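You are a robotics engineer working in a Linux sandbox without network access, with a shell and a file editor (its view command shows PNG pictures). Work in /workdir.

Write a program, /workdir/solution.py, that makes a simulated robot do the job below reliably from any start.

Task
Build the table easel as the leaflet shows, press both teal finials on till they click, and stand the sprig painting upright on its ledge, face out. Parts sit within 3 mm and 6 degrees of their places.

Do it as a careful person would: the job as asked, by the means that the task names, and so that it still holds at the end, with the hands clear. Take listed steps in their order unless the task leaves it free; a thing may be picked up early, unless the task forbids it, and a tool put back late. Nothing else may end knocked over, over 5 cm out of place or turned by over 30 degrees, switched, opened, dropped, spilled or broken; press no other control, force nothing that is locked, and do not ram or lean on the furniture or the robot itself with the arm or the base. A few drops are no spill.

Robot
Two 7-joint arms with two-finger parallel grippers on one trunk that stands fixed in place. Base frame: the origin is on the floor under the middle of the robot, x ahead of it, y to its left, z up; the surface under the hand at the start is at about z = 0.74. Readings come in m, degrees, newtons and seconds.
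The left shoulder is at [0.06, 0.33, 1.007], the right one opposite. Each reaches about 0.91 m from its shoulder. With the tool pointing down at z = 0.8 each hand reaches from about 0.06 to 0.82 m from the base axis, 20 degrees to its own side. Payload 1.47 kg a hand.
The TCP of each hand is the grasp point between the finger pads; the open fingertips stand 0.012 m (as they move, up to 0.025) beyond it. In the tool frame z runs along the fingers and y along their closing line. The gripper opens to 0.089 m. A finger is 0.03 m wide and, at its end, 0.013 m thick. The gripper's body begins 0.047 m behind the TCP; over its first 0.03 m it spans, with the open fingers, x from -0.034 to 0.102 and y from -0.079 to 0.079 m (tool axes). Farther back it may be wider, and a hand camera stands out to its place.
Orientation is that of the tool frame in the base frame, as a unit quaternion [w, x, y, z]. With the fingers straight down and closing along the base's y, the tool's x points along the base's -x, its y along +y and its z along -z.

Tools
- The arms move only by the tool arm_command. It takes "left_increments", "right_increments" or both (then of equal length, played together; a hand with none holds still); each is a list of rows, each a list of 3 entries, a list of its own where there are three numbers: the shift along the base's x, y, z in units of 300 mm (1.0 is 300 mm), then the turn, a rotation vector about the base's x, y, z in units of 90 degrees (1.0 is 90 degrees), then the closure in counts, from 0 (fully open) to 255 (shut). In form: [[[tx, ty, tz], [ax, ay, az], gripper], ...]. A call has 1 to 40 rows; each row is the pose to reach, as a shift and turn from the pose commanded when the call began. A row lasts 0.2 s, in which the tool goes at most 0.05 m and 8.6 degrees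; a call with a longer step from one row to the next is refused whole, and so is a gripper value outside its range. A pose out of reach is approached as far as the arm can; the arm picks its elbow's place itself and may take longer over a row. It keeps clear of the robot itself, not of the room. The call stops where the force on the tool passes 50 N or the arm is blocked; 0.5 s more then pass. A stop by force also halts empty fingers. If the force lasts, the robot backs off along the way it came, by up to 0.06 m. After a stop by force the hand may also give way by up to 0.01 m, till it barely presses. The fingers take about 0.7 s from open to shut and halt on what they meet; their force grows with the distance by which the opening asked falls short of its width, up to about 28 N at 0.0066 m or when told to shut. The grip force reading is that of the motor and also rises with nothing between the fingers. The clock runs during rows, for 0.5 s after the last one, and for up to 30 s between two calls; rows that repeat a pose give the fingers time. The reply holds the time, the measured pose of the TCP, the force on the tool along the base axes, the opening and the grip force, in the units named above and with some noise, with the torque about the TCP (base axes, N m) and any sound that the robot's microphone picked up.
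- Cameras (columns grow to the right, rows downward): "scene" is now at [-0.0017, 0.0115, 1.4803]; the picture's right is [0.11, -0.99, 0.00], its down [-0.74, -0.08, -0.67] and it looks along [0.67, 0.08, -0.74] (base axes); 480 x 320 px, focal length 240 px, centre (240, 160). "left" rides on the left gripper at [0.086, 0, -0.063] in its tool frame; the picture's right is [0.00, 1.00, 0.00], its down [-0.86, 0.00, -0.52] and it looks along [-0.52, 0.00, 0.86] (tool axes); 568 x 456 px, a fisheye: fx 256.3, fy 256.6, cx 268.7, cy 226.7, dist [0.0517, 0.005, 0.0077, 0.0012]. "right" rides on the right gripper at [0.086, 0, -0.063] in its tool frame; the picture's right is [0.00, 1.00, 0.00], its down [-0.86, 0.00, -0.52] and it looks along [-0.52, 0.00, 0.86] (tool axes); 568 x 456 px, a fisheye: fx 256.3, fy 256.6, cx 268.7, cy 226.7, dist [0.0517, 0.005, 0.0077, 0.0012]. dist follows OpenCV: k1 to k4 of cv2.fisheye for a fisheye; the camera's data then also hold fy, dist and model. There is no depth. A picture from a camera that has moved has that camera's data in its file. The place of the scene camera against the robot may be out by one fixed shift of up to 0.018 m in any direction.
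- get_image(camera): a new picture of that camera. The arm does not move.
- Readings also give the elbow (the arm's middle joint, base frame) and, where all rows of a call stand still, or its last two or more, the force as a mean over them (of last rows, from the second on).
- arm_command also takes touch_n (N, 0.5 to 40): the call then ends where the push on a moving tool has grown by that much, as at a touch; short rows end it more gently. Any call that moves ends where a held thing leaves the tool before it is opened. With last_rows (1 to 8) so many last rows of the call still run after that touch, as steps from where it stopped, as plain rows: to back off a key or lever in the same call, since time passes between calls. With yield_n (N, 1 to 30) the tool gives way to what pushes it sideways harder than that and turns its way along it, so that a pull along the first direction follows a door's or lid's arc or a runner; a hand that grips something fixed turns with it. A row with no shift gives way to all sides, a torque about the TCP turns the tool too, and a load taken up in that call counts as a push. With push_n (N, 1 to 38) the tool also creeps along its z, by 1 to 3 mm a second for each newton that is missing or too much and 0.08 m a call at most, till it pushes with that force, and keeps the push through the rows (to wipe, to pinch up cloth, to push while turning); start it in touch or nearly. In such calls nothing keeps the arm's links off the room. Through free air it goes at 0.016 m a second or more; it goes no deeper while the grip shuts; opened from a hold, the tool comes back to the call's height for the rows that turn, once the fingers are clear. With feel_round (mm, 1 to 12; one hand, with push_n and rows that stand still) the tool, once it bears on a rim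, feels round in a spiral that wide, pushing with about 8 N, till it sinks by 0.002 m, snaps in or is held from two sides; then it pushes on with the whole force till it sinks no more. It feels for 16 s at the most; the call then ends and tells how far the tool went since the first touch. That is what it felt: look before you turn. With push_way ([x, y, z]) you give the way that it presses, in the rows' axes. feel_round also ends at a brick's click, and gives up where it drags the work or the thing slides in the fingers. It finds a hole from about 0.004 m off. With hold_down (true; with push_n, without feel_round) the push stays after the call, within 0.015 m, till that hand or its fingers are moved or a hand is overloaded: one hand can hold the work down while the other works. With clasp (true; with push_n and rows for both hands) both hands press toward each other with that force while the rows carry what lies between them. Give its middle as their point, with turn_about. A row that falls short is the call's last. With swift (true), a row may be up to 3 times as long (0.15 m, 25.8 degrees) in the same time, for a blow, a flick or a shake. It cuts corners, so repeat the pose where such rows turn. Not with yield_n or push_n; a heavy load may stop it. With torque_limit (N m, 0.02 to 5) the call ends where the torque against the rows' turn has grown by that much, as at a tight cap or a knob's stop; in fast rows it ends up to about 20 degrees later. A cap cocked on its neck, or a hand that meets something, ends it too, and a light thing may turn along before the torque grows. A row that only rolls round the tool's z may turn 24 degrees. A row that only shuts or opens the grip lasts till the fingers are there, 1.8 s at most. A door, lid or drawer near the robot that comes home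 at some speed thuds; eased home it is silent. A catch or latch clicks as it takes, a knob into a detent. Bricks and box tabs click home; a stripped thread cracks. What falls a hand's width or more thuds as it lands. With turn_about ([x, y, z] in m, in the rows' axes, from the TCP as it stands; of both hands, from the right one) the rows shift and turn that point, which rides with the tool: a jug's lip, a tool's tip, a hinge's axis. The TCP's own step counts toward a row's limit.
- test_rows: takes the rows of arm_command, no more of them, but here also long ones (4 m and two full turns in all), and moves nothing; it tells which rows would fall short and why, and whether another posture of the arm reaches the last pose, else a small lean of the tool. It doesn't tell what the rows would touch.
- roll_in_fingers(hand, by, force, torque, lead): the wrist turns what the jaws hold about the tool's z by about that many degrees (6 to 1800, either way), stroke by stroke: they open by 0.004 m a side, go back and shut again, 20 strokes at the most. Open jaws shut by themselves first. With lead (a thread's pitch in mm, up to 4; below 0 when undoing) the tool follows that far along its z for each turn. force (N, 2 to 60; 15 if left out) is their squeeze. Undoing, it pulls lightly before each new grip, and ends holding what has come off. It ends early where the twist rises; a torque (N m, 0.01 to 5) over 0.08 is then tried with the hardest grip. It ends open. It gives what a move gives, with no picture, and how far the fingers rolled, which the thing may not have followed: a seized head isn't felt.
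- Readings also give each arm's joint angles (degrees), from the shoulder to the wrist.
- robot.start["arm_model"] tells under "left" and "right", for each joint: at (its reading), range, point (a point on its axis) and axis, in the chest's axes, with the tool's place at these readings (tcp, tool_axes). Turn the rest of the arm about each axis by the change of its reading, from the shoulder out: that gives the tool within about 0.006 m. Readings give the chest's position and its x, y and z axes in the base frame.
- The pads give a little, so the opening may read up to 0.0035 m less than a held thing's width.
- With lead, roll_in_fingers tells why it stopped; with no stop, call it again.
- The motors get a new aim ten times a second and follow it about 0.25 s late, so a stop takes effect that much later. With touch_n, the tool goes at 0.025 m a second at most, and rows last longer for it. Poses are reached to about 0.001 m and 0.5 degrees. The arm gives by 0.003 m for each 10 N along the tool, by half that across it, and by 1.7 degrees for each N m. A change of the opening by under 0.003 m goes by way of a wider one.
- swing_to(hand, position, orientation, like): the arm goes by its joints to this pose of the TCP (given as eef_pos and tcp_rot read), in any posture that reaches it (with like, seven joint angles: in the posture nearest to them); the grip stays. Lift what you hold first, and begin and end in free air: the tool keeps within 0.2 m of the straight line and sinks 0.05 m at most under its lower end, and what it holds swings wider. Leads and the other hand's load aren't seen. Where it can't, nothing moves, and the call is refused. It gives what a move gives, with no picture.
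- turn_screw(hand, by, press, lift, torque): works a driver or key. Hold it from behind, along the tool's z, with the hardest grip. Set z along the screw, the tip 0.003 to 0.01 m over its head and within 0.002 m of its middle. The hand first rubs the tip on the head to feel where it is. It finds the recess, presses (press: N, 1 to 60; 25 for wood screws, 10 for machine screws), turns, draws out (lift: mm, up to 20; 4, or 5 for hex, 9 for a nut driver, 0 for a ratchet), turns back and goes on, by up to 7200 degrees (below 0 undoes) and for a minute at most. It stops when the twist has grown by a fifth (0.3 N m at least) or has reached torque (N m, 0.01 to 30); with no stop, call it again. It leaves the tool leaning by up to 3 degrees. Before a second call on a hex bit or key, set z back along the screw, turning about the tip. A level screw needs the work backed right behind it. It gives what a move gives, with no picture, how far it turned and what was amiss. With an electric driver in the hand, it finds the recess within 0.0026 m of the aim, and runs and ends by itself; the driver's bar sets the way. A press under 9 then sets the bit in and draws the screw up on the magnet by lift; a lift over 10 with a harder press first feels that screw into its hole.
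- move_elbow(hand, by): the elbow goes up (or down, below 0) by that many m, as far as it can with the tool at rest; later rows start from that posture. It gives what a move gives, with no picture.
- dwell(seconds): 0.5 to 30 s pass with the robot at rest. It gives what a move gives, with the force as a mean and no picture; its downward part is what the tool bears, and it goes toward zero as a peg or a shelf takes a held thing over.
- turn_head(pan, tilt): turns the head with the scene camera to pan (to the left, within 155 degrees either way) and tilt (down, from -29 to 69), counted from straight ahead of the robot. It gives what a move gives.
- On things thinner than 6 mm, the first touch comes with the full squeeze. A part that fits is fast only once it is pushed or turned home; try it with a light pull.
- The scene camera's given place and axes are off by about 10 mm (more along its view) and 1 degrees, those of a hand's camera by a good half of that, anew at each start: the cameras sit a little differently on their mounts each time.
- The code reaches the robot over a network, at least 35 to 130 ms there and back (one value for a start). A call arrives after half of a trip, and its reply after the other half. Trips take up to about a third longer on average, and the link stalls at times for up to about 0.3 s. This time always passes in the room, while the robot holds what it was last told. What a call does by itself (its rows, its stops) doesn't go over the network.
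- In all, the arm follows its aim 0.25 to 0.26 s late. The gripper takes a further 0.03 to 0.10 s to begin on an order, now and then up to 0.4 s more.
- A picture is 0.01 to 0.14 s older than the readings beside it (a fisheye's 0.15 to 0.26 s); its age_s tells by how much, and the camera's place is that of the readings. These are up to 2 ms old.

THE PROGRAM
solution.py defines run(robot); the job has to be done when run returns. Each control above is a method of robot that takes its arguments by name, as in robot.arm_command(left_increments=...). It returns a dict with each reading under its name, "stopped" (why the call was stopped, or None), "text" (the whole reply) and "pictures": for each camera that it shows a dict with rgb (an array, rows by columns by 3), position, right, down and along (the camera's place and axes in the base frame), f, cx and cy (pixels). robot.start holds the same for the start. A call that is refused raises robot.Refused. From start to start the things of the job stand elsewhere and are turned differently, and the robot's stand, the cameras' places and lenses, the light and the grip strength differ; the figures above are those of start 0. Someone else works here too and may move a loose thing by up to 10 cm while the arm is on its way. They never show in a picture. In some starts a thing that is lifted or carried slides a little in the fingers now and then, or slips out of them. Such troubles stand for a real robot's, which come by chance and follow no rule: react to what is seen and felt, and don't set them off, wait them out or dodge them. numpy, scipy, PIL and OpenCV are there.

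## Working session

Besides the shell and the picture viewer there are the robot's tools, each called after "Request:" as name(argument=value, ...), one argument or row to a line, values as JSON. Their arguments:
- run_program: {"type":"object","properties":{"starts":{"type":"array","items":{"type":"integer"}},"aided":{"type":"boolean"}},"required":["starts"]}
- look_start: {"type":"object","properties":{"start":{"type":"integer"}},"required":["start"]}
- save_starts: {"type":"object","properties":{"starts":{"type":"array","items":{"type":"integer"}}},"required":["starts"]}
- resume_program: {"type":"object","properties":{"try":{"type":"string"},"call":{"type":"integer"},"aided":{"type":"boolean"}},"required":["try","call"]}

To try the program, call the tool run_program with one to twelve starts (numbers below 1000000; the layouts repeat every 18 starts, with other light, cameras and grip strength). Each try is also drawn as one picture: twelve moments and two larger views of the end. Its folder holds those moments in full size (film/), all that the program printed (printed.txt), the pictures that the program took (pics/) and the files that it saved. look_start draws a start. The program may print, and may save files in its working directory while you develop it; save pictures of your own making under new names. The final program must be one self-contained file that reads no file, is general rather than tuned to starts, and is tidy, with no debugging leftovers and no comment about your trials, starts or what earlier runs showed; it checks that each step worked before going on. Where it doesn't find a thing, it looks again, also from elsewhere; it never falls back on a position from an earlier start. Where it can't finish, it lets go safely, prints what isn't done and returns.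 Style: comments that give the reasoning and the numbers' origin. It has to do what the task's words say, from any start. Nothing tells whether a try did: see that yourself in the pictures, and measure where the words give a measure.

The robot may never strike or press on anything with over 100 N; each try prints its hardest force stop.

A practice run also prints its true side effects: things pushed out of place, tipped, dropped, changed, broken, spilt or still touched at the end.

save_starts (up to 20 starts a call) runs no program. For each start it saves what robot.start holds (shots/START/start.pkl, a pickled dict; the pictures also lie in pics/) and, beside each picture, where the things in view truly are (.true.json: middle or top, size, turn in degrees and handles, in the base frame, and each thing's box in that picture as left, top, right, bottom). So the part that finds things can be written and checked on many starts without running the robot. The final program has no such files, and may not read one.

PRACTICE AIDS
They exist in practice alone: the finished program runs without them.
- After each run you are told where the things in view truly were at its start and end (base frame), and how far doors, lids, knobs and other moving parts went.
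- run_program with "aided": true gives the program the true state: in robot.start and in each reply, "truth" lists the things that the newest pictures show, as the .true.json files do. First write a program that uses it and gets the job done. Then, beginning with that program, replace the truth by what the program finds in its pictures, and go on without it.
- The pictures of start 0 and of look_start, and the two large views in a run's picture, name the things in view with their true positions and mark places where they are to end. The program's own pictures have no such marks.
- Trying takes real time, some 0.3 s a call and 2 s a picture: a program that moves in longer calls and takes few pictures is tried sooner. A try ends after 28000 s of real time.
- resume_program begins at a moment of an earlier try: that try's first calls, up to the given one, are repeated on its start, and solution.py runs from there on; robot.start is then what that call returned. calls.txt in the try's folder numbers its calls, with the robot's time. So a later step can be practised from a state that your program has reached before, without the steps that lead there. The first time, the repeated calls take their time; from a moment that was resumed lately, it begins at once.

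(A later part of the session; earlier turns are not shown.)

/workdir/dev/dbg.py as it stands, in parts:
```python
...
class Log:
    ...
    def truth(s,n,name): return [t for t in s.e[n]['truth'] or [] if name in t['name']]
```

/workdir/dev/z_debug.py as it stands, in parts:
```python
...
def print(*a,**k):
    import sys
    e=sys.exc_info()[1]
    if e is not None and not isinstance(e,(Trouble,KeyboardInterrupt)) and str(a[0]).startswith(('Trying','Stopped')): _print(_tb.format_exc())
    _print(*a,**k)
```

```bash
cd /workdir && cat src/g_job.py
```

```text
# ---------------------------------------------------------------- the job

TABLE_HEIGHT = 0.74   # as the task gives it; the board is 6 mm thick
# Poses for an overview, for the left hand: x and y from the board's middle, then turns about z, x and y.
# The mount can only be told from views that are turned and tilted against each other.
OVERVIEW = [(-0.06, 0.33, 0, 0, -22), (-0.07, 0.26, 80, 0, 0), (-0.13, 0.3, -80, 15, 0), (-0.14, 0.14, -140, 0, -5),
            (-0.08, 0.04, -70, 0, -20), (-0.07, 0.06, 0, -20, 0), (-0.1, 0.2, 20, 25, 10)]
HOVER = 0.022   # a part is carried to this far over where it engages: it may have slid down in the fingers on the way
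# Where to aim (x and y in mm, turn) if a part does not go in: as measured, twice, then round about, in steps
# as wide as the play of a tab in its slot.
NUDGES = [(0, 0, 0), (0, 0, 0), (-1.1, 0, 0), (1.1, 0, 0), (0, 1, 0), (0, -1, 0), (0, 0, 1.5), (0, 0, -1.5),
          (2.2, 0, 0), (-2.2, 0, 0)]


class Moved(Trouble):
    """A part was not where it had been seen; nothing has been touched."""
    patience = 6


class Cramped(Trouble):
    """A part could not be taken where it lay and was pushed aside, which may have moved others too."""
    patience = 14


class Missing(Trouble):
    """A search of the whole table has not found a part."""
    patience = 1


class Load:
    """The part that a hand holds, with its pose in the tool frame."""

    def __init__(self, part, hold):
        self.part, self.arm, self.width, self.mishaps = part, hold.arm, hold.grasp.width, 0
        # While it is raised, a scooped edge slides some way down the sloping finger.
        self.pose = shift(0, 0, 0.014 * bool(hold.lead_in[1:])) @ inverse(hold.grasp.pose)

    @property
    def place(self):
        return self.arm.tool @ self.pose

    @property
    def grasp(self):
        return Grasp(inverse(self.pose), self.width, 0)

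    def height(self, goal):
        return (apply(self.place, self.part.shape.middle) - apply(goal, self.part.shape.middle))[2]

    def is_held(self):
        return abs(self.arm.opening - self.width + MM) < max(3.5 * MM, 0.15 * self.width)   # the pads give a little


class Job:
    def __init__(self, robot):
        self.robot, self.readings = robot, dict(robot.start)
        self.arms = [Arm(robot, self.readings, name) for name in ("left", "right")]
        self.world = self.load = None
        self.attempt = None        # the part, arm and grasp of the move that is under way
        self.busy = self.arms[0]   # the arm that was used last; the other one is at rest

    # ------------------------------------------------------------ getting about and looking

    def unfold(self, arm):
        """From the start pose to the rest pose, high over everything, with the wrist unwound."""
        up = arm.aim.copy()
        up[0, 3], up[2, 3] = min(up[0, 3], 0.4), arm.rest[2, 3]
        roll = np.degrees(arm.joints[6]) * np.sign(arm.chain.forward(arm.joints)[2][6, 2])
        arm.travel(up, up @ turn(Z, roll / 2), up @ turn(Z, roll), arm.rest)
        arm.swing(arm.rest)

    def way_to(self, arm, goal):
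        points, load = hand_at(arm.opening).skin, self.load
        if load:
            points = np.vstack([points, apply(load.pose, load.part.shape.skin)])
        poses = route(self.world, arm.chain, arm.aim, goal, points, load and load.part)
        if not poses:
            raise Trouble(f"the {arm.name} arm has no clear way")
        return poses

    def park(self, arm):
        if distance(arm.aim, arm.rest) > 0.01:
            try:
                arm.travel(*self.way_to(arm, arm.rest))
            except Trouble:   # feel the way up and toward the shoulder, high enough for the arm to swing
                inward = unit((arm.chain.shoulder - arm.aim[:3, 3]) * (1, 1, 0))
                raised = shift(0, 0, 0.04) @ arm.aim
                arm.move(raised, shift(0.08 * inward + (arm.rest - raised)[2, 3] * Z) @ raised, step=5 * MM, touch_n=8)
                if arm.tool[2, 3] < arm.rest[2, 3] - 0.07:
                    raise
                arm.swing(arm.rest)
        if arm.twist() > 17 or arm.strained:
            arm.swing(arm.rest)

    def go(self, arm, goal):
        # The robot lets the elbow drift; ways are planned for the plain posture, so that is taken again in time.
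        if arm is not self.busy or not self.load and (arm.twist() > 50 or arm.strained):
            self.park(self.busy)
            self.busy = arm
        try:
            poses = self.way_to(arm, goal)
        except Trouble:
            if self.load:
                raise
            self.park(arm)
            poses = self.way_to(arm, goal)
        arm.travel(*poses, step=0.03 if self.load else 0.045)

    def find_board(self):
        ground = ground_grid((0.15, -0.75), (1.0, 0.75), Sweep.STEP) + (TABLE_HEIGHT + 6 * MM) * Z
        for pan, down in ((4, 52), (-10, 46), (18, 46), (4, 62)):
            self.robot.turn_head(pan=pan, tilt=down)
            self.robot.dwell(seconds=0.5)
            board = Sweep([View(self.robot.get_image(camera="scene")["pictures"]["scene"])], ground).board()
            if board is not None:
                return board
        raise Trouble("the blue board is nowhere to be seen")

    def overview(self, arm, offset=(0, 0)):
        """Pictures of an arm's half of the table, from over the tallest part."""
        views, s = [], arm.sign
        for x, y, yaw, roll, pitch in OVERVIEW:
            T = arm.chain.within_reach(self.world.board @ shift(x + offset[0], s * (y + offset[1]), 0.255) @ turn(X, s * roll)
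                                       @ turn(Y, pitch) @ turn(Z, s * yaw) @ FINGERS_DOWN)
            if T is not None:
                self.go(arm, T)
                arm.grip(FULL_OPENING)
                views.append(arm.look())
        return views

    def survey(self):
        """Calibrate both hand cameras, then measure the board and find the parts."""
        for arm in self.arms:
            self.unfold(arm)
        world = self.world = World(self.find_board())
        own = {arm: [] for arm in self.arms}
        for arm in self.arms:
            for offset in ((0, 0), (-0.04, -0.05)):
                own[arm] += self.overview(arm, offset)
                arm.mount, quality = calibrate(own[arm], world.board[2, 3])
                if quality > 0.45:
                    break
        views = sum(own.values(), [])
        if not world.follow_board(views, 28):
            raise Trouble("the hand cameras do not find the board")
        fixed = BOARD.at(world.board)
        kept = [(part.shape, locate(part.shape, world.board @ part.home, views, fixed, (2, 2, 0.5, 0.1, 0.1, 1)))
                for part in world.parts if part.home is not None]
        for arm in self.arms:
            arm.mount = recalibrate(own[arm], [(shape, fit.pose) for shape, fit in kept if fit.support > 0.4], fixed)
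        world.follow_board(views, 2)
        world.table = world.board
        world.search(world.parts, views)
        world.picture = world.hues(world.board @ PAINTING_BLOCK, views)

    def views_of(self, point, count):
        """Close pictures of a place from several sides, with the open hand as low as is safe."""
        arm = min(self.arms, key=lambda arm: np.linalg.norm(point - arm.chain.shoulder) - 0.12 * (arm is self.busy))
        solids, skin, views = self.world.obstacles(), hand_at(FULL_OPENING).skin, []
        x, y, _ = point - arm.chain.shoulder
        for yaw in np.degrees(np.arctan2(y, x)) + arm.sign * np.array([125, -125, 0, 65, -65]):
            # 40 mm to the camera's far side of the TCP, a thing is in the middle of the picture and clear of the fingers.
            poses = (arm.chain.within_reach(level(point + height * Z, yaw) @ shift(0.04, 0, 0) @ FINGERS_DOWN)
                     for height in np.arange(0.1, 0.31, 0.025))
            T = next((T for T in poses if T is not None and clearance(apply(T, skin), solids, 0.04) >= 0.03), None)
            if T is not None and len(views) < count:
                self.go(arm, T)
                arm.grip(FULL_OPENING)
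                views.append(arm.look())
        return views

    def find(self, part):
        """Make sure where and how a loose part lies: at its place, near it, or anywhere on the table."""
        world = self.world
        for offset in (None, (0, 0), (-0.06, 0.06)):
            if offset is not None:
                views = [view for arm in sorted(self.arms, key=lambda arm: arm is not self.busy)
                         for view in self.overview(arm, offset)]
                world.search(world.lost(), views)
            for _ in range(3):
                known = part.last if part.pose is None else part.pose
                if known is None:
                    break
                middle = apply(known, part.shape.middle)
                views = self.views_of(world.ground(middle), 3 if part.pose is None or part.shape is PAINTING else 2)
                if part.pose is not None and world.confirm(part, part.pose, views):
                    return
                world.put(part, None)
                world.search([part], views, middle)
                if part.pose is None:
                    break
        part.last = None
        raise Missing(f"the {part.name} cannot be found")

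    # ------------------------------------------------------------ picking

    def sight(self, part, hold):
        """Look at the part under the hand and fit the grasp to where it is now."""
        before = part.pose
        view = hold.arm.look()
        if not (self.world.follow(part, [view]) if part.sure else self.world.confirm(part, before, [view])):
            self.world.put(part, None)
            raise Moved(f"the {part.name} is gone")
        self.world.watch(view, part)
        if np.any(np.array(misfit(part.shape, part.pose, before)) > (5 * MM, 5)):
            raise Moved(f"the {part.name} does not lie as it was seen before")
        now = min((part.pose @ S for S in SYMMETRIES[part.shape]), key=lambda T: angle_between(T, before))
        hold.part_pose = now @ inverse(before) @ hold.part_pose

    def grasp(self, part, hold):
        arm, self.attempt = hold.arm, (part, hold.arm, hold.grasp)
        self.go(arm, hold.outside)
        arm.grip(hold.opening)
        self.sight(part, hold)
        arm.travel(hold.outside, step=0.02)
        try:
            arm.creep(hold.entry)
            self.sight(part, hold)
            arm.settle(hold.entry, 0.9 * MM)
            self.world.put(part, None)
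            if hold.lead_in[1:]:
                arm.travel(*(T @ hold.tool for T in hold.lead_in[1:]), step=5 * MM)
            arm.grip(0)
            load = Load(part, hold)
            if not load.is_held():
                arm.grip(hold.opening)
                raise Trouble(f"the fingers missed the {part.name}")
        except Trouble:
            arm.travel(*(T @ hold.tool for T in hold.lead_in[-2::-1]), hold.outside, step=0.015)
            raise
        self.load, part.held, arm.heard = load, True, ""

    def pick(self, part, hold):
        self.grasp(part, hold)
        hold.arm.creep(shift(0, 0, LIFT) @ hold.arm.aim)

    # ------------------------------------------------------------ placing

    def measure(self, on_base):
        """See how the part sits in the fingers and, in the same picture, where the easel is."""
        load, world = self.load, self.world
        view, shape = load.arm.look(), load.part.shape
        if not load.is_held():
            raise Trouble(f"the {shape.name} slipped out")
        # The pads fix it across their faces; along them it may have slid or swung.
        twist = 6 if load.width > 0.035 else 0.7   # on the side's tapered flanks the pads fix less
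        near, far = (0.7, 0.4, 0.7, 0.5, 0.7, 0.5), (6, 0.5, 9, twist, 10, twist)
        frame = view.tool
        if shape is PAINTING:   # edge-on, a swing can hardly be told from a slide; it hangs plumb, so take the slide
            far, frame = (1.5, 0.5, 9, 0.7, 0.7, 0.7), frame @ turn(Y, np.degrees(np.arctan2(-frame[2, 0], -frame[2, 2])))
        fit = track(shape, load.place, [view], world.solids(), near, far, frame)
        if fit.support < FOUND - 0.1:
            raise Trouble(f"the {shape.name} cannot be made out in the fingers")
        if shape is not PAINTING or distance(fit.pose, load.place) > 3 * MM:   # less would be the fit's own error
            load.pose = inverse(view.tool) @ fit.pose
        if on_base and not world.follow(world.base, [view], shape.at(fit.pose)):
            raise Trouble("the easel is not where it was")

    def align(self, goal, gap, on_base):
        """Hold the part at a gap over its goal, until a new picture asks for hardly any change."""
        load = self.load
        for _ in range(4):
            target = shift(0, 0, gap) @ goal() @ inverse(load.pose)
            load.arm.creep(target)
            self.measure(on_base)
            if np.all(np.array(misfit(load.part.shape, target @ load.pose, shift(0, 0, gap) @ goal())) < (2 * MM, 2)):
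                return

    def lower(self, give, entry, on_base):
        """Carry the part over its place and let it down by touch until it is in. Returns its hold there."""
        load, world, arm = self.load, self.world, self.load.arm
        anchor = (lambda: world.base.pose) if on_base else (lambda: world.board)
        place, nudge = inverse(anchor()) @ give.part_pose, NUDGES[0]
        gap = entry + 5 * MM if entry else HOVER   # with nothing to go into, the way down needs no aim

        def goal():
            return anchor() @ level(place[:3, 3] + np.r_[nudge[:2], 0] * MM, nudge[2]) @ pose(place[:3, :3])

        hover = shift(0, 0, entry + HOVER) @ goal() @ inverse(load.pose)
        if on_base and load.part.shape is FINIAL:   # it comes from outside: between the sides no finger would reach it
            beside = arm.chain.within_reach(shift(1.5 * place[1, 3] * anchor()[:3, 1]) @ hover)
            self.go(arm, hover if beside is None else beside)
        self.go(arm, hover)
        self.measure(on_base)
        for nudge in NUDGES:
            give = Spot(world, load.part, goal(), entry + 0.01, strict=False).test(arm, load.grasp, goal(), 0)
            if give.cost == np.inf:
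                raise Trouble(f"the {load.part.name} has slid so that the hand has no room")
            self.align(goal, gap, on_base)
            arm.settle(shift(0, 0, gap - MM) @ goal() @ inverse(load.pose), 0.6 * MM, load.pose[:3, 3])
            arm.feel(shift(0, 0, -load.height(goal()) - 9 * MM) @ arm.aim, 5)
            if "snap" in arm.heard or not entry:
                return give
            if abs(load.height(goal())) > 2 * MM:
                self.measure(on_base)
            # A hidden slide blurs the painting's height, and only the lip, a whole entry up, could hold it back.
            if abs(load.height(goal())) < entry * (0.75 if load.part.shape is PAINTING else 0.5):
                return give
            arm.creep(shift(0, 0, max(gap - load.height(goal()), 3 * MM)) @ arm.aim)
        raise Trouble(f"the {load.part.name} does not go into its place")

    def press(self, step):
        """Push a finial home, harder each time, until it clicks."""
        load, arm = self.load, self.load.arm
        for force in (8, 14, 20):
            if "snap" not in arm.heard:
                arm.feel(shift(0, 0, -10 * MM) @ arm.aim, force, step=MM)
        # After a touch the arm backs off a little and draws the side up by the finial: set it down again.
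        arm.travel(shift(0, 0, -np.clip(load.height(self.world.base.pose @ step.final), 0, 0.01)) @ arm.aim, step=2 * MM)
        if "snap" not in arm.heard:   # then it was on already, or it stands beside its peg
            self.measure(on_base=True)
            if misfit(FINIAL, load.place, self.world.base.pose @ step.final)[0] > 3 * MM:
                raise Trouble("the finial does not click")

    def tip_back(self):
        """Let the upright painting go and ease its top back between the loose fingers.

        The rail is in the way of leaning it in the grip. It passes its tipping point at 7 degrees and then
        lies on the rear pad, which goes back as far as the rail allows.
        """
        load, base = self.load, self.world.base.pose
        arm, play = load.arm, 3 * MM
        top = apply(load.place, (0, 0, PAINTING.corners[:, 2].max()))
        load.part.last, load.part.held, self.load = load.place, False, None
        arm.grip(load.width + 2 * play)
        tips = apply(arm.aim, hand_at(load.width + 2 * play).corners)[:, 2].min()
        raised = shift(0, 0, top[2] - 7 * MM - tips) @ arm.aim
        pad = apply(inverse(base) @ arm.tool, (0, 0, tip_reach(load.width)))[0] + load.width / 2 + play
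        room = RAIL.corners[:, 0].min() + TOP_PEG[0] * MM - 13 * MM - 3 * MM - pad
        arm.travel(raised, step=0.005)
        arm.feel(shift(base[:3, 0] * room) @ raised, 5)
        arm.travel(shift(0, 0, 0.012) @ arm.aim, step=0.002)

    def release(self, opening, back):
        """Open and back off along the fingers. Until it is seen again, the part counts as lost."""
        arm = self.busy
        if self.load:
            self.load.part.last, self.load.part.held, self.load = self.load.place, False, None
            arm.grip(opening)
        arm.travel(arm.aim @ shift(0, 0, -back), step=0.012)

    def set_down(self, give=None):
        """Put the held part down at a free place. One that is let go past its tipping point stays lost."""
        world, load, shape = self.world, self.load, self.load.part.shape
        if give is None:
            holds = (Spot(world, load.part, T, strict=False).best(load.arm, load.grasp)
                     for T in itertools.islice(world.stages(load.part, load.place, RESTS[shape]), 150))
            give = next((hold for hold in holds if hold.cost < np.inf), None)
            if give is None:
                return self.let_go()
        in_block = shape is SIDE and any(distance(give.part_pose, T) < MM for T in world.blocks())
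        give = self.lower(give, STEPS[0].entry if in_block else 0, on_base=False)
        load.arm.grip(load.width + 4 * MM)   # it rights itself between the loose fingers
        self.release(give.opening, give.back)
        if min(tilt(give.part_pose @ S @ inverse(rest)) for S in SYMMETRIES[shape] for rest in RESTS[shape]) < 5 or in_block:
            world.put(load.part, give.part_pose)

    def let_go(self):
        """The last resort: lower the load as it hangs, over a free place if there is a way, till it touches."""
        world, load, arm = self.world, self.load, self.load.arm
        points = np.vstack([apply(load.place, load.part.shape.skin), apply(arm.aim, hand_at(arm.opening).skin)])
        foot = np.r_[apply(load.place, load.part.shape.middle)[:2], points[:, 2].min()]
        spots = apply(world.board, ground_grid((-0.09, -0.3), (0.1, 0.31), 0.03).reshape(-1, 3))
        free = [spot for spot in spots if arm.chain.natural(shift(spot - foot) @ arm.aim, strict=False) is not None]
        with contextlib.suppress(Trouble, ValueError):
            spot = max(free, key=lambda spot: clearance(points + spot - foot, world.solids(), 0.05)
                       - 0.03 * np.linalg.norm(spot - foot))
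            self.go(arm, shift(spot - foot + 0.03 * Z) @ arm.aim)
        arm.move(shift(0, 0, -0.25) @ arm.aim, step=4 * MM, touch_n=3)
        self.release(arm.opening + 0.012, 0.05)

    def push(self, hold, way, length):
        """Push a part along with shut fingers, no harder than the loose base and board stand."""
        arm = hold.arm
        self.go(arm, hold.outside)
        arm.grip(0)
        if not arm.feel(hold.tool, 5, step=5 * MM):
            arm.settle(hold.tool, 0.6 * MM)
            arm.feel(shift(way * (SHOVE_GAP + length)) @ arm.aim, 6, step=2 * MM if length < 0.02 else 4 * MM)
        clear = shift(-way * 4 * MM) @ arm.aim
        arm.travel(clear, clear @ shift(0, 0, -hold.back), step=0.01)

    def dislodge(self, part):
        """Push a part that no grasp fits into the open, or the flat painting on toward where it can be scooped up."""
        world, spot, skin = self.world, Spot(self.world, part, part.pose), apply(part.pose, part.shape.skin)

        def pusher(way, length, facing, aside=0):
            point = contact(skin, way, facing) + aside * np.cross(Z, facing)
            hold = shove(self.arms, spot, point, way, length, facing, SHOVE_LEANS)
            return hold and route(world, hold.arm.chain, hold.arm.rest, hold.outside, hand_at(0).skin) and hold

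        def pushes():
            options = list(itertools.product(self.arms, MAKESHIFTS[PAINTING]))
            for way, length, facing, end in world.slides(pusher) if lies_flat(part) else ():
                if Scoop(world, part, end).usable(options, 1):
                    yield from ((way, min(length, most), facing) for most in (0.2, 0.1, 0.05, 0.02))
            for asides in ([0], [0.01, -0.01]):   # close to a wall, the rim of the pads has to do
                yield from ((way, length, way, aside) for way, length in world.escapes(part) for aside in asides)

        for way, length, *how in pushes():
            hold = pusher(way, length, *how)
            if hold:
                self.push(hold, way, length)
                world.put(part, shift(way * length) @ part.pose)
                world.put(part, None)
                raise Cramped(f"the {part.name} had to be pushed")
        raise Trouble(f"the {part.name} cannot be taken where it lies")

    def centre(self, part):
        """Nothing guides the painting along the ledge: ease it to the middle, by its edge and low, lest it tip."""
        offset = apply(part.seat, PAINTING.middle)[1]
        way = -np.sign(offset) * self.world.base.pose[:3, 1]
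        edge = apply(part.pose, (0, np.sign(offset) * 51 * MM, 25 * MM))
        leans = [(20, 0), (30, 0), (40, 0)]
        hold = shove(self.arms, Spot(self.world, part, part.pose), edge, way, abs(offset), way, leans, overlap=0.025)
        if hold is None:
            raise Trouble("there is no room to push the painting to the middle")
        self.push(hold, way, abs(offset))
        self.world.adopt(part, part.step, self.world.base.pose @ part.step.final)

    # ------------------------------------------------------------ the steps

    def plan(self, part, options, start, end):
        """The best holds for taking a part from one spot to another for which there are also ways, or None."""
        for _ in range(6):
            holds = transfer(options, start, end)
            if holds is None or passable(self.world, part, *holds, end.rise):
                return holds
        return None

    def regrasp(self, part, end):
        """Lay a part down in between, where and how it can be taken for its place, or at least is nearer to that."""
        world, shape = self.world, part.shape
        start = (Scoop if lies_flat(part) else Spot)(world, part, part.pose)
        firm = list(itertools.product(self.arms, GRASPS[shape]))
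        every = firm + list(itertools.product(self.arms, MAKESHIFTS[shape]))
        usable, number = start.usable(every), rest_number(shape, part.pose)
        tipped = TIPPED.get((shape, number))

        def stages(*rests):
            return [Spot(world, part, T) for T in itertools.islice(world.stages(part, part.pose, rests), 80 * bool(usable))]

        def ready(stage):
            return tipped is not None or transfer(firm, stage, end)

        goals = stages(RESTS[shape][0] if tipped is None else tipped)
        halts = stages(*[RESTS[shape][0] @ flip for flip in FLIPS] if shape is PAINTING else [RESTS[shape][number]])
        best_goals = functools.cache(lambda: list(itertools.islice(filter(ready, goals), 8)))
        for options, leads_on in ((goals, ready), (halts * (tipped is None), ready),
                                  (halts, lambda stage: any(transfer(every, stage, goal) for goal in best_goals())),
                                  (halts * lies_flat(part), lambda stage: True)):
            for stage in options:
                holds = transfer(usable, start, stage) and leads_on(stage) and self.plan(part, usable, start, stage)
                if holds:
                    self.pick(part, holds[0])
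                    return self.set_down(holds[1])
        self.dislodge(part)

    def do(self, step):
        """Do a step, or bring its part nearer to where that can be done."""
        world = self.world
        goal = world.base.pose @ step.place
        part = min((part for part in world.parts if part.shape is step.shape and part.step is None),
                   key=lambda part: np.inf if part.pose is None else distance(part.pose, goal))
        if part.pose is None or part.shape is PAINTING and not part.sure:
            self.find(part)
        if part.shape is not FINIAL and world.adopt(part, step, part.pose):
            return
        end = Spot(world, part, goal, step.entry + HOVER)
        firm = list(itertools.product(self.arms, GRASPS[part.shape]))
        if not end.usable(firm, 1):
            raise Trouble(f"no hand has room to put the {part.name} in")
        holds = self.plan(part, firm, Spot(world, part, part.pose), end)
        if holds is None:
            return self.regrasp(part, end)
        take, give = holds
        if part.shape is FINIAL and np.all(np.array(misfit(FINIAL, part.pose, goal)) < (6 * MM, 10)):
            self.grasp(part, take)   # it is on its peg and may be fast: press, don't lift
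        else:
            self.pick(part, take)
            give = self.lower(give, step.entry, on_base=True)
        if step.shape is FINIAL:
            self.press(step)
        elif step.shape is PAINTING:
            self.tip_back()
        self.release(give.opening, give.back)
        world.adopt(part, step, world.base.pose @ step.final)
        views = [take.arm.look()]
        if not (world.follow(world.base, views) and world.review(views, [part])):
            self.audit()

    def audit(self):
        """Look the easel over from all sides; what is not in its place counts as open again."""
        world, base = self.world, self.world.base
        views = []
        for _ in range(2):
            if base.pose is None:
                self.find(base)
            views = self.views_of(apply(base.pose, (0, 0, 0.05)), 3)
            if world.follow(base, views) or world.follow(base, views, bare=True):   # parts may have come off
                world.review(views, world.built(), strike=True)
                return views
            world.put(base, None)
        raise Trouble("the easel cannot be made out")

    def empty_hand(self):
        """Get rid of the load after a trouble: by plan at first, and more plainly each time that this fails."""
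        load, arm = self.load, self.load.arm
        load.mishaps += 1
        if arm.opening < 3 * MM or "snap" in arm.heard or load.mishaps > 2:
            self.release(arm.opening + 0.012, 0.0 if arm.opening < 3 * MM else 0.04)
        elif load.is_held() and load.mishaps == 1:
            self.measure(on_base=False)
            self.set_down()
        else:
            self.let_go()

    def recover(self):
        """Whatever went wrong, get the hand empty and see where everything is, before anything else is moved."""
        if self.load:
            self.empty_hand()
        self.world.follow_board(self.audit(), 10)   # it lies loose on the table
        for part in self.world.lost():
            if part.last is not None:
                with contextlib.suppress(Missing):   # it is looked for again when its step comes
                    self.find(part)

    def build(self):
        world, troubles = self.world, []
        shaken, checked = world.base.pose is None, False
        for _ in range(90):
            try:
                if shaken:
                    self.recover()
                    shaken = False
                elif world.open_steps():
                    checked = False
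                    self.do(world.open_steps()[0])
                elif not checked:
                    self.audit()
                    checked = True
                elif abs(apply(world.painting.seat, PAINTING.middle)[1]) > 1.8 * MM:
                    checked = False
                    self.centre(world.painting)
                else:
                    return
            except Exception as trouble:   # also a fit that an odd picture makes fail: a new look may mend that
                troubles.append((len(world.built()), str(trouble)))
                if troubles.count(troubles[-1]) > getattr(trouble, "patience", 2):
                    raise
                print(f"Trying again: {trouble}.")
                if not isinstance(trouble, Moved):
                    shaken = True
                    if self.attempt:
                        self.attempt[0].failures[self.attempt[1:]] += 1
            self.attempt = None

    def finish(self):
        """Leave the hands empty and clear of the work."""
        while self.load:
                self.empty_hand()
            self.park(self.busy)


def run(robot):
    job = Job(robot)
    try:
        job.survey()
        job.build()
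    except Exception as trouble:
        print(f"Stopped: {trouble}.")
    if job.world:
        job.finish()
    missing = [step.name for step in (job.world.open_steps() if job.world else STEPS)]
    print("Not done: " + ", ".join(missing) + "." if missing else "The easel is built and the painting stands on it.")
```

```bash
cd /workdir && cat src/f_plan.py; cat dev/dbg.py; cat dev/show.sh
```

```text
# ---------------------------------------------------------------- grasps and ways

class Grasp:
    """The tool's pose in a part's frame, the width that it holds, and a cost for a less sure hold."""

    def __init__(self, T, width, cost):
        self.pose, self.width, self.cost = T, width, cost


def pinches(point, axis, down, width, below, leans, cost=0.0, offset=8):
    """Grasps that close along axis on a point, leaning about that axis from the direction down.

    The pads' lowest corner comes to lie below the point by below; a leaning pad takes the point
    toward that corner by up to offset. Sizes in mm; a pad is 30 wide.
    """
    grasps = []
    for lean in leans:
        aside, angle = offset * np.clip(lean / 30, -1, 1), np.radians(lean)
        depth = (below - 15 * abs(np.sin(angle)) + aside * np.sin(angle)) / np.cos(angle)
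        T = shift(np.array(point) * MM) @ turn(axis, lean) @ pose(np.transpose([np.cross(axis, down), axis, down]))
        T = T @ shift(aside * MM, 0, depth * MM - tip_reach(width * MM))
        grasps += [Grasp(T @ turn(Z, half), width * MM, cost + abs(lean) / 60) for half in (0, 180)]
    return grasps


LEANS = (0, 12, -12, 24, -24, 36, -36)
STEEP = LEANS + (48, -48, 58, -58)
DEPTHS = ((5, 0), (-0.5, 3))   # tips 2.5 mm over the ground, or, less sure, high enough to stand over the board's edge
LIFT = 0.03   # a part is first lifted straight up by this much: out of its block, or off what it lies on
SHOVE_GAP = 6 * MM   # fingers that are to push a part come down this far beside it
SHOVE_LEANS = sorted(itertools.product((0, 22, -22, 45, -45), repeat=2), key=lambda pair: np.hypot(*pair))[:-4]
FINIAL_BULGE = (0, 0, 15.5)

# Grasps that are firm enough to build a part in.
GRASPS = {
    # On the long peg's axis, deep enough to hold the plate and leave the peg clear of the palm.
    # Lying flat, it is taken across its flanks, square to the line that halves their taper, by a hand that
    # leans toward the top: leaning as far the other way then stands it up.
    SIDE: (pinches((24, 0, 135), Y, -Z, 12, 22, LEANS[:5])
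           + [grasp for face in (1, -1) for z, cost in ((100, 2), (75, 2), (50, 2.3), (125, 3))
              for grasp in pinches((19.4 + 0.093 * (z - 100), 0, z), apply(turn(Y, 5.2), X), -face * Y,
                                   44 - 0.335 * (z - 100), 3.5, face * np.array([0, 30, 38, 45, 52, 60]), cost)]),
    # In the middle, where the hand passes between the sides, or at an end, outside them.
    LEDGE: [grasp for y in (0, 64, -64) for below, cost in DEPTHS
            for grasp in pinches((-3.5, y, 7.5), X, -Z, 27, below, LEANS, cost + abs(y) / 32)],
    RAIL: [grasp for y in (0, 24, -24, 48, -48) for below, cost in DEPTHS
           for grasp in pinches((0, y, 7.5), X, -Z, 24, below, LEANS, cost + abs(y) / 30)],
    FINIAL: pinches(FINIAL_BULGE, Y, -Z, 23, 10, LEANS) + pinches(FINIAL_BULGE, Y, -Z, 23, 7.5, LEANS[:5], 1),
    # By the top edge only, so that the rear finger stays under the rail.
    PAINTING: pinches((0, 0, 95), X, -Z, 12, 11, LEANS[:3])}

# Grasps that only serve to lay a part down another way or elsewhere. A bar on its flank or its back is held
# by its upper half, so that it touches down before the leaning fingers do.
LYING = inverse(RESTS[FINIAL][1])[:3, :3] @ -Z   # down, as a lying finial has it
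ASKEW = turn(Y, 6)[:3, :3]   # an overturned ledge lies aslant: pads quite flush with it would meet the ground
MAKESHIFTS = {
    # On one of its edges, or leaning on something: by the plate, from all round.
    SIDE: [grasp for x, z, leans in ((24, 135, (36, 48, 60, 75, 90, 110)), (24, 135, (-36, -48, -60, -75, -90, -110)),
                                     (4, 70, (-30, -45, -60, -75, -90, -110, -130)), (30, 70, (30, 45, 60, 75, 90, 110, 130)))
           for lean in leans for grasp in pinches((x, 0, z), Y, apply(turn(Y, lean), -Z), 12, 12, [0])],
    # By any edge; near a corner, a hand that leans first one way and then the other turns it by a quarter.
    PAINTING: [Grasp(flip @ grasp.pose, grasp.width, grasp.cost) for flip in FLIPS[::2]
               for y, leans in ((0, (0, 25, -25, 45, -45)), (30, (0, -25, -45)), (-30, (0, 25, 45)))
               for grasp in pinches((0.5, y, 95), X, -Z, 12, 24, leans, abs(y) / 60)],
    LEDGE: [grasp for y in (0, 32, -32, 60, -60)
            for x, z, axis, down, width in ((-3.5, 32 / 3, X, -Z, 27), (-11, 10.5, Z, X, 21), (4, 6, Z, -X, 12),
                                            (-3.5, -0.5, ASKEW @ X, ASKEW @ Z, 27.5))
            for grasp in pinches((x, y, z), axis, down, width, 6, LEANS, abs(y) / 30)],
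    RAIL: [grasp for y in (0, 24, -24, 48, -48) for grasp in pinches((-7, y, 6), Z, X, 12, 6, LEANS, abs(y) / 30)],
    # From lying to upright the hand leans both ways, so first one corner of the pads and then the other
    # is the lowest: the offsets share the room under the bulge between them.
    FINIAL: (pinches(FINIAL_BULGE, Y, LYING, 23, 9, LEANS) + pinches(FINIAL_BULGE, Y, LYING, 23, 4, STEEP, 1)
             + pinches(FINIAL_BULGE, Y, -Z, 23, 4, STEEP[3:], 1)   # shallow enough to clear the ledge's lip
             + pinches(FINIAL_BULGE, Y, Z, 23, 5.5, STEEP) + pinches(FINIAL_BULGE, Y, -Z, 23, 10, STEEP[7:])
             + pinches((0, 0, 11.5), Z, X, 23, 3.5, (0, 15, -15, 30, -30, 45, -45), 1)   # by its two ends
             + [grasp for lean, offset in ((25, -0.6), (32, 1.2), (40, 3), (48, 4.9), (55, 6.5))
                for grasp in pinches(FINIAL_BULGE, Y, LYING, 23, 10.2, [lean], 0, offset)])}


class Hold:
    """A grasp on a part at one place: the part's pose and the tool's, the opening to come and go with, the cost."""

    def __init__(self, arm, grasp, part_pose, opening=0.0, back=0.0, cost=np.inf):
        self.arm, self.grasp, self.part_pose = arm, grasp, part_pose
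        self.opening, self.back, self.cost = opening, back, cost
        self.lead_in = [np.eye(4)]   # shifts from the tool's pose by which the open fingers get there

    @property
    def tool(self):
        return self.part_pose @ self.grasp.pose

    @property
    def entry(self):
        return self.lead_in[0] @ self.tool

    @property
    def outside(self):
        return self.entry @ shift(0, 0, -self.back)


class Spot:
    """A part at a pose, and how each grasp of each arm would do there."""
    STEEPEST = 62   # degrees of lean beyond which the wrist comes too near the table

    def __init__(self, world, part, T, rise=LIFT, strict=True):
        """Plans are strict, to leave room and reach for a slide in the fingers; a grasp already made is not."""
        self.shape, self.pose, self.rise, self.strict, self.known = part.shape, T, rise, strict, {}
        self.solids, self.slabs, self.failures = world.solids(part), world.slabs(), part.failures

    def poses(self, grasp):
        return [self.pose @ S for S in SYMMETRIES[self.shape]]

    def ways(self, arm, grasp):
        """The like ways round to take a grasp, cheapest first: the tool upright and the wrist mid-range."""
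        if (arm, grasp) not in self.known:
            ways = []
            for T in self.poses(grasp):
                tool = T @ grasp.pose
                lean = 180 - tilt(tool)
                if lean < self.STEEPEST:
                    ways.append([lean / 25 + (arm.chain.roll(tool) / 2.6) ** 4, T, None])
            self.known[arm, grasp] = sorted(ways, key=lambda way: way[0])
        return self.known[arm, grasp]

    def least(self, arm, grasp):
        return min([way[0] for way in self.ways(arm, grasp)], default=np.inf)

    def best(self, arm, grasp):
        best = Hold(arm, grasp, self.pose)
        for way in self.ways(arm, grasp):
            if way[0] < best.cost:
                way[2] = way[2] or self.test(arm, grasp, way[1], way[0])
                best = min(best, way[2], key=lambda hold: hold.cost)
        return best

    def usable(self, options, most=None):
        """Those of the options (arm, grasp) that can be taken here."""
        return list(itertools.islice((option for option in options if self.best(*option).cost < np.inf), most))

    def test(self, arm, grasp, T, cost):
        """The hold with its cost, which is endless if the hand has no room or the arm no reach."""
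        hold = Hold(arm, grasp, T)
        tool = hold.tool
        hold.back = tip_reach(grasp.width) - apply(inverse(grasp.pose), self.shape.corners)[:, 2].min() + 0.025
        # A part is let down by touch, so a hand that has one already may as well reach the ground first.
        costs, least, lowest = {}, *np.multiply((2.5, 1.2) if self.strict else (1, -3.5), MM)
        if not arm.chain.near(tool) or clearance(apply(tool, hand_at(grasp.width).corners), self.slabs) < lowest:
            return hold
        for opening, narrowness in ((grasp.width + 0.018, 0), (grasp.width + 0.008, 0.5)) if grasp.width else ((0, 0),):
            skin = hand_at(opening).skin
            fouls = self.strict and opening and clearance(apply(tool, skin), self.shape.at(T), 0.01) < 2 * MM
            room = 0 if fouls else 0.01
            for P in ([tool @ shift(0, 0, -back) for back in np.arange(0, hold.back, 0.02)]
                      + [shift(0, 0, self.rise * share) @ tool for share in (0.5, 1)]):
                if room > least:
                    room = min(room, clearance(apply(P, skin), self.solids, 0.01))
            if room > least and clearance(apply(tool, skin), self.slabs, 0.01) > lowest:
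                costs[opening] = narrowness + 2.5 * (1 - room / 0.01)
        if not costs:
            return hold
        hold.opening = min(costs, key=costs.get)
        q = arm.chain.natural(tool, self.strict)
        for P in (tool, hold.outside, shift(0, 0, self.rise) @ tool):
            q = None if q is None else arm.chain.solve(P, q, strict=self.strict)
            if q is None or arm.chain.wrist_room(q, self.solids) < (0.01 if self.strict else 0.005):
                return hold
        stretch = max(0.0, np.radians(70) - q[3])   # a nearly straight arm is less exact
        hold.cost = cost + costs[hold.opening] + 1.5 * stretch
        return hold


class Scoop(Spot):
    """The painting, lying flat. It is too wide for the fingers, but where an edge overhangs, the lower finger
    of a leaning hand can lift that edge until the painting lies between the pads."""
    STEEPEST = 72

    def raising(self, grasp, degrees):
        """The motion that lifts the grasped edge about the opposite one, and a point of that edge's underside."""
        offset = apply(grasp.pose, (0, 0, 0.012)) - PAINTING.middle
        out = max((Y, -Y, Z, -Z), key=lambda way: way @ offset)
        down = -np.sign(self.pose[2, 0]) * X
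        axis = np.cross(down, out)
        under = PAINTING.middle + 6 * MM * down + axis * (axis @ offset)
        near, far = (apply(self.pose, under + sign * 51 * MM * out) for sign in (1, -1))
        return about(far, turn(self.pose[:3, :3] @ axis, degrees)), near

    def poses(self, grasp):
        overhangs = clearance(self.raising(grasp, 0)[1] - [0.01 * Z], self.solids + self.slabs) > 5 * MM
        return [self.raising(grasp, degrees)[0] @ self.pose for degrees in (35, 45, 55) if overhangs]

    def test(self, arm, grasp, T, cost):
        angle = angle_between(self.pose, T)
        # Wide enough for the upper finger to pass over the painting while the lower one passes under it.
        opening = (0.02 + 0.026 * np.sin(np.radians(angle))) / np.cos(np.radians(angle))
        slack = (opening - grasp.width) / 2   # the last of the lift is done by the closing finger
        up, near = T[:3, 0] * np.sign(T[2, 0]), self.raising(grasp, 0)[1]
        hold = Hold(arm, grasp, T)
        lead_in = [shift(apply(self.raising(grasp, degrees)[0], near) - apply(T @ inverse(self.pose), near) + slack * up)
                   for degrees in np.linspace(-2.5, angle - np.degrees(slack / 0.102), 8)[:-1]] + hold.lead_in
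        entry = super().test(arm, Grasp(inverse(self.pose) @ lead_in[0] @ hold.tool, opening - 0.018, 0), self.pose, 0)
        if entry.cost < np.inf and entry.opening > opening - MM and clearance(apply(T, PAINTING.skin), self.solids) > -MM:
            hold = super().test(arm, grasp, T, cost + entry.cost + angle / 15)
            hold.lead_in, hold.opening, hold.back = lead_in, opening, 0.035
        return hold


def lies_flat(part):
    return part.shape is PAINTING and bool(abs(part.pose[2, 0]) > 0.8)


def transfer(options, start, end):
    """The cheapest pair of holds at two spots with one of the options (arm, grasp); None if there is none."""
    def own(arm, grasp):
        return grasp.cost + 0.8 * start.failures[arm, grasp]

    def least(option):
        return own(*option) + start.least(*option) + end.least(*option)

    best, lowest = None, np.inf
    for option in sorted(options, key=least):
        if least(option) >= lowest:
            break
        take = start.best(*option)
        if take.cost < np.inf:
            give = end.best(*option)
            if own(*option) + take.cost + give.cost < lowest:
                best, lowest = (take, give), own(*option) + take.cost + give.cost
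    return best


def contact(skin, way, facing):
    """Where fingers that come along a way, aimed at a part's middle, meet it, and how low they reach there."""
    offsets = skin - skin.mean(0)
    lane = offsets[np.abs(offsets @ np.cross(Z, way)) < 14 * MM]
    reach = (lane @ facing).min()
    heights = lane[lane @ facing < reach + 4 * MM, 2]
    return skin.mean(0) + way * reach / (way @ facing) + Z * (heights.max() - min(8 * MM, np.ptp(heights) / 2 + 3 * MM))


def shove(arms, spot, point, way, length, facing, leans, overlap=8 * MM):
    """A hold with which shut fingers that face one level way push a part by length along another, or None.

    Their lowest overlap meets the part just over a point. Leans (backwards, sideways) are tried in their order.
    """
    across, pads = np.cross(Z, facing), np.vstack([pad.skin(2 * MM) for pad in hand_at(0).solids[:2]])
    upright = pose(np.transpose([np.cross(across, -Z), across, -Z]))
    for back, aside in leans:
        holds = []
        for quarter, arm in itertools.product((0, 90, 180, 270), arms):
            tool = turn(facing, aside) @ turn(across, -back) @ upright @ turn(Z, quarter)
            tips = apply(tool, pads)
            tips = tips[tips[:, 2] < tips[:, 2].min() + overlap]
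            front = facing * (tips @ facing).max() + across * (tips @ across).mean() + Z * tips[:, 2].min()
            tool = shift(point - front) @ tool
            stroke = []
            for ahead in np.linspace(-SHOVE_GAP, length, 2 + int(length / 0.03)):
                grasp = Grasp(inverse(spot.pose) @ shift(way * ahead) @ tool, 0, 0)
                stroke.append(spot.test(arm, grasp, spot.pose, (arm.chain.roll(tool) / 2.6) ** 4 + quarter % 180 / 90))
                if stroke[-1].cost == np.inf:
                    break
            stroke[0].cost = max(hold.cost for hold in stroke)
            holds.append(stroke[0])
        best = min(holds, key=lambda hold: hold.cost)
        if best.cost < np.inf:
            return best
    return None


def route(world, chain, start, goal, points, part=None):
    """Poses by which a tool gets from start to goal with its points clear of everything but a part, or None.

    It rises, crosses and sinks, or comes in level from the front. The lowest crossing wins, since a part
    that slips then falls least.
    """
    margin = 0.02   # also covers a part that slides in the fingers on the way
    solids = world.obstacles(part)

    def room(T):
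        return clearance(apply(T, points), solids, margin)

    def clear(poses, need):
        way = along(poses, 0.012, 6)
        q = chain.natural(poses[0], strict=False)
        if q is None:   # a leaning hand's posture is more surely found from the upright end
            way, q = way[::-1], chain.natural(poses[-1], strict=False)
        for T in way:
            q = None if q is None or room(T) < need else chain.solve(T, q, strict=False)
            if q is None or chain.wrist_room(q, solids) < 0.005:
                return False
        return True

    @functools.cache
    def exit_from(end, height, front):
        """The poses that lead from the start (0) or the goal (1) into free air at a height, or None."""
        T = (start, goal)[end]
        for back, righting in itertools.product((0, 0.04, 0.08), (0, 0.6) if tilt(T) < 160 else (0,)):
            ahead = shift(-front * world.board[:3, 0]) @ T @ shift(0, 0, -back)
            above = about(ahead[:3, 3], turn(unit(np.cross(T[:3, 2], -Z)), righting * (180 - tilt(T)))) @ ahead
            if height > ahead[2, 3]:
                above = chain.within_reach(shift(0, 0, height - ahead[2, 3]) @ above)
            need = min(2.5 * MM, room(T) - 0.7 * MM)
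            if above is not None and room(above) >= margin and clear([T, ahead, above], need):
                return ahead, above
        return None

    def cost(option):
        height, detour, front = option
        first, last = (apply(inverse(world.table), T[:3, 3])[0] for T in (start, goal))
        foremost = min(last - front, (first + last - front) / 2 + detour[0])
        brink = max(TABLE_FRONT * MM + 0.13 - foremost, 0) * bool(part)   # what fell off the table would be lost
        return height + 0.35 * np.hypot(*detour) + 0.5 * front + 1.5 * brink

    floor = min(start[2, 3], goal[2, 3])
    detours = [(0.0, 0.0)] + [(x, y) for x in (-0.2, -0.1, 0, 0.1) for y in (-0.14, 0, 0.14) if x or y]
    options = itertools.product(np.arange(floor, max(floor, 1.1) + 0.01, 0.02), detours, (0, 0.04, 0.07, 0.1))
    for height, detour, front in sorted(options, key=cost):
        first, last = exit_from(0, height, 0), exit_from(1, height, front)
        if first and last:
            middle = chain.halfway(first[1], last[1])
            middle[:2, 3] += detour
            if room(middle) >= margin and clear([first[1], middle, last[1]], margin):
                return [*first, middle, *last[::-1], goal]
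    return None


def passable(world, part, take, give, rise):
    """Whether there are ways to a hold, on with the part to another, and away again. What fails is struck out."""
    arm, hand = take.arm, hand_at(take.opening).skin
    laden = np.vstack([hand, apply(inverse(take.grasp.pose), part.shape.skin)])
    for hold, *leg in ((take, arm.rest, take.outside, hand), (give, give.outside, arm.rest, hand, part),
                       (give, shift(0, 0, LIFT) @ take.tool, shift(0, 0, rise) @ give.tool, laden, part)):
        if not route(world, arm.chain, *leg):
            hold.cost = np.inf
            return False
    return True
from data import *
class Log:
    def __init__(s,run):
        f=glob.glob(f'/workdir/runs/{run}*/dbg.pkl')[0]; d=pickle.load(open(f,'rb')); s.mounts=d['mounts']; s.e={e['n']:e for e in d['log']}
    def view(s,n):
        e=s.e[n]; pic=dict(e['pic']); pic['rgb']=cv2.imdecode(pic['rgb'],cv2.IMREAD_COLOR)
        return View(pic,e['tool'],e['opening'],s.mounts[e['cam']])
    def world(s,n):
        e=s.e[n]; w=World(e['board'])
        for p,(name,T,seat) in zip(w.parts,e['parts']): p.pose,p.seat=T,seat
        return w
    def truth(s,n,name): return [t for t in s.e[n]['truth'] or [] if name in t['name']]
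#!/bin/bash
grep -v "track \(side\|finial\|rail\|ledge\|base\) s=0.[6-9]" /workdir/runs/$1*/log.txt | sed "s/truth:.*\(${2:-inting} [^;]*\);.*/truth: \1/; s/  */ /g" | grep -v "recover$\|audit$\|release$" | cut -c1-170
```

```bash
cd /workdir && cat > /tmp/u1.py <<'E'
import sys; sys.path.insert(0,'/workdir/dev')
from dbg import *
for run in ('046_start58','046_start60','046_start61'):
    L=Log(run); last=None
    print(run)
    for n in sorted(L.e):
        ts=L.truth(n,'finial')
        s=[(t['name'][-8:], tuple(np.round(np.array(t.get('centre',t.get('middle')))*1000,1)), t.get('tilt'), t.get('yaw')) for t in ts]
        s=[x for x in s if x[1][2]<800]
        key=[(round(x[1][2]),round(x[2] or 0)) for x in s]
        if key!=last and n>36: print(n,[(tuple(map(float,x[1])),x[2]) for x in s])
        last=key
E
python3 /tmp/u1.py 2>&1 | cut -c1-150 | head -120
```

```text
046_start58
57 [((352.0, -385.0, 757.0), 0)]
72 [((424.0, -145.0, 757.0), 180)]
82 [((417.0, -409.0, 790.0), 125)]
83 [((416.0, -410.0, 789.0), 125)]
84 [((418.0, -410.0, 759.0), 132)]
100 [((417.0, -410.0, 782.0), 150)]
101 [((417.0, -410.0, 783.0), 150)]
102 [((422.0, -407.0, 757.0), 180)]
105 [((420.0, -410.0, 792.0), 125)]
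107 [((422.0, -411.0, 759.0), 132)]
114 [((424.0, -402.0, 759.0), 131)]
125 [((416.0, -410.0, 784.0), 152)]
127 [((422.0, -409.0, 757.0), 180)]
130 [((417.0, -410.0, 790.0), 125)]
131 [((418.0, -410.0, 790.0), 126)]
132 [((411.0, -409.0, 757.0), 79)]
142 [((419.0, -409.0, 778.0), 3)]
144 [((416.0, -410.0, 757.0), 0)]
146 []
046_start60
37 [((349.0, 350.0, 751.0), 0), ((663.0, 168.0, 757.0), 180)]
47 [((349.0, 350.0, 751.0), 0), ((648.0, 158.0, 792.0), 125)]
49 [((349.0, 350.0, 751.0), 0), ((674.0, 160.0, 757.0), 180)]
52 [((435.0, 435.0, 780.0), 1), ((674.0, 160.0, 757.0), 180)]
53 [((435.0, 435.0, 779.0), 1), ((674.0, 160.0, 757.0), 180)]
54 [((436.0, 434.0, 757.0), 0), ((674.0, 160.0, 757.0), 180)]
72 [((457.0, 371.0, 757.0), 0), ((647.0, 160.0, 793.0), 125)]
73 [((457.0, 371.0, 757.0), 0), ((649.0, 161.0, 792.0), 127)]
74 [((457.0, 371.0, 757.0), 0), ((655.0, 162.0, 759.0), 131)]
76 [((457.0, 235.0, 757.0), 180), ((655.0, 162.0, 759.0), 131)]
91 [((466.0, 459.0, 790.0), 125), ((655.0, 162.0, 759.0), 131)]
93 [((468.0, 460.0, 759.0), 132), ((655.0, 162.0, 759.0), 131)]
110 [((468.0, 460.0, 759.0), 132), ((670.0, 148.0, 759.0), 132)]
141 [((480.0, 461.0, 757.0), 180), ((659.0, 153.0, 759.0), 132)]
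157 [((466.0, 459.0, 790.0), 125), ((659.0, 153.0, 759.0), 132)]
159 [((467.0, 460.0, 759.0), 132), ((659.0, 153.0, 759.0), 132)]
170 [((465.0, 459.0, 787.0), 150), ((659.0, 153.0, 759.0), 132)]
171 [((464.0, 459.0, 788.0), 149), ((659.0, 153.0, 759.0), 132)]
172 [((460.0, 457.0, 759.0), 131), ((659.0, 153.0, 759.0), 132)]
175 [((465.0, 461.0, 759.0), 132), ((659.0, 153.0, 759.0), 132)]
046_start61
37 [((463.0, 274.0, 759.0), 132), ((393.0, 11.0, 751.0), 0)]
39 [((393.0, 11.0, 751.0), 0)]
40 [((463.0, 274.0, 759.0), 132), ((393.0, 11.0, 751.0), 0)]
56 [((393.0, 11.0, 751.0), 0)]
57 [((462.0, 277.0, 759.0), 132), ((393.0, 11.0, 751.0), 0)]
66 [((393.0, 11.0, 751.0), 0)]
67 [((462.0, 267.0, 759.0), 132), ((393.0, 11.0, 751.0), 0)]
74 [((453.0, 258.0, 759.0), 131), ((393.0, 11.0, 751.0), 0)]
76 [((393.0, 11.0, 751.0), 0)]
77 [((453.0, 258.0, 759.0), 131), ((393.0, 11.0, 751.0), 0)]
84 [((514.0, 511.0, 780.0), 61), ((393.0, 11.0, 751.0), 0)]
85 [((514.0, 510.0, 783.0), 60), ((393.0, 11.0, 751.0), 0)]
86 [((518.0, 509.0, 757.0), 76), ((393.0, 11.0, 751.0), 0)]
88 []
89 [((518.0, 509.0, 757.0), 76)]
98 [((589.0, 243.0, 757.0), 180)]
99 [((518.0, 509.0, 757.0), 76), ((589.0, 243.0, 757.0), 180)]
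106 [((589.0, 243.0, 757.0), 180)]
108 [((518.0, 509.0, 757.0), 76), ((666.0, 510.0, 790.0), 125)]
110 [((518.0, 509.0, 757.0), 76), ((669.0, 509.0, 759.0), 131)]
113 [((517.0, 510.0, 779.0), 2), ((669.0, 509.0, 759.0), 131)]
115 [((516.0, 510.0, 757.0), 0), ((669.0, 509.0, 759.0), 131)]
126 [((669.0, 509.0, 759.0), 131)]
128 [((556.0, 255.0, 757.0), 0), ((669.0, 509.0, 759.0), 131)]
129 [((669.0, 509.0, 759.0), 131)]
130 [((556.0, 255.0, 757.0), 0), ((669.0, 509.0, 759.0), 131)]
132 [((669.0, 509.0, 759.0), 131)]
154 [((521.0, 512.0, 779.0), 1), ((669.0, 509.0, 759.0), 131)]
156 [((669.0, 509.0, 759.0), 131)]
157 [((520.0, 510.0, 757.0), 0), ((669.0, 509.0, 759.0), 131)]
161 [((669.0, 509.0, 759.0), 131)]
171 [((678.0, 517.0, 757.0), 180)]
181 [((665.0, 510.0, 791.0), 125)]
182 [((667.0, 511.0, 789.0), 127)]
183 [((668.0, 508.0, 759.0), 131)]
190 [((675.0, 505.0, 759.0), 132)]
```

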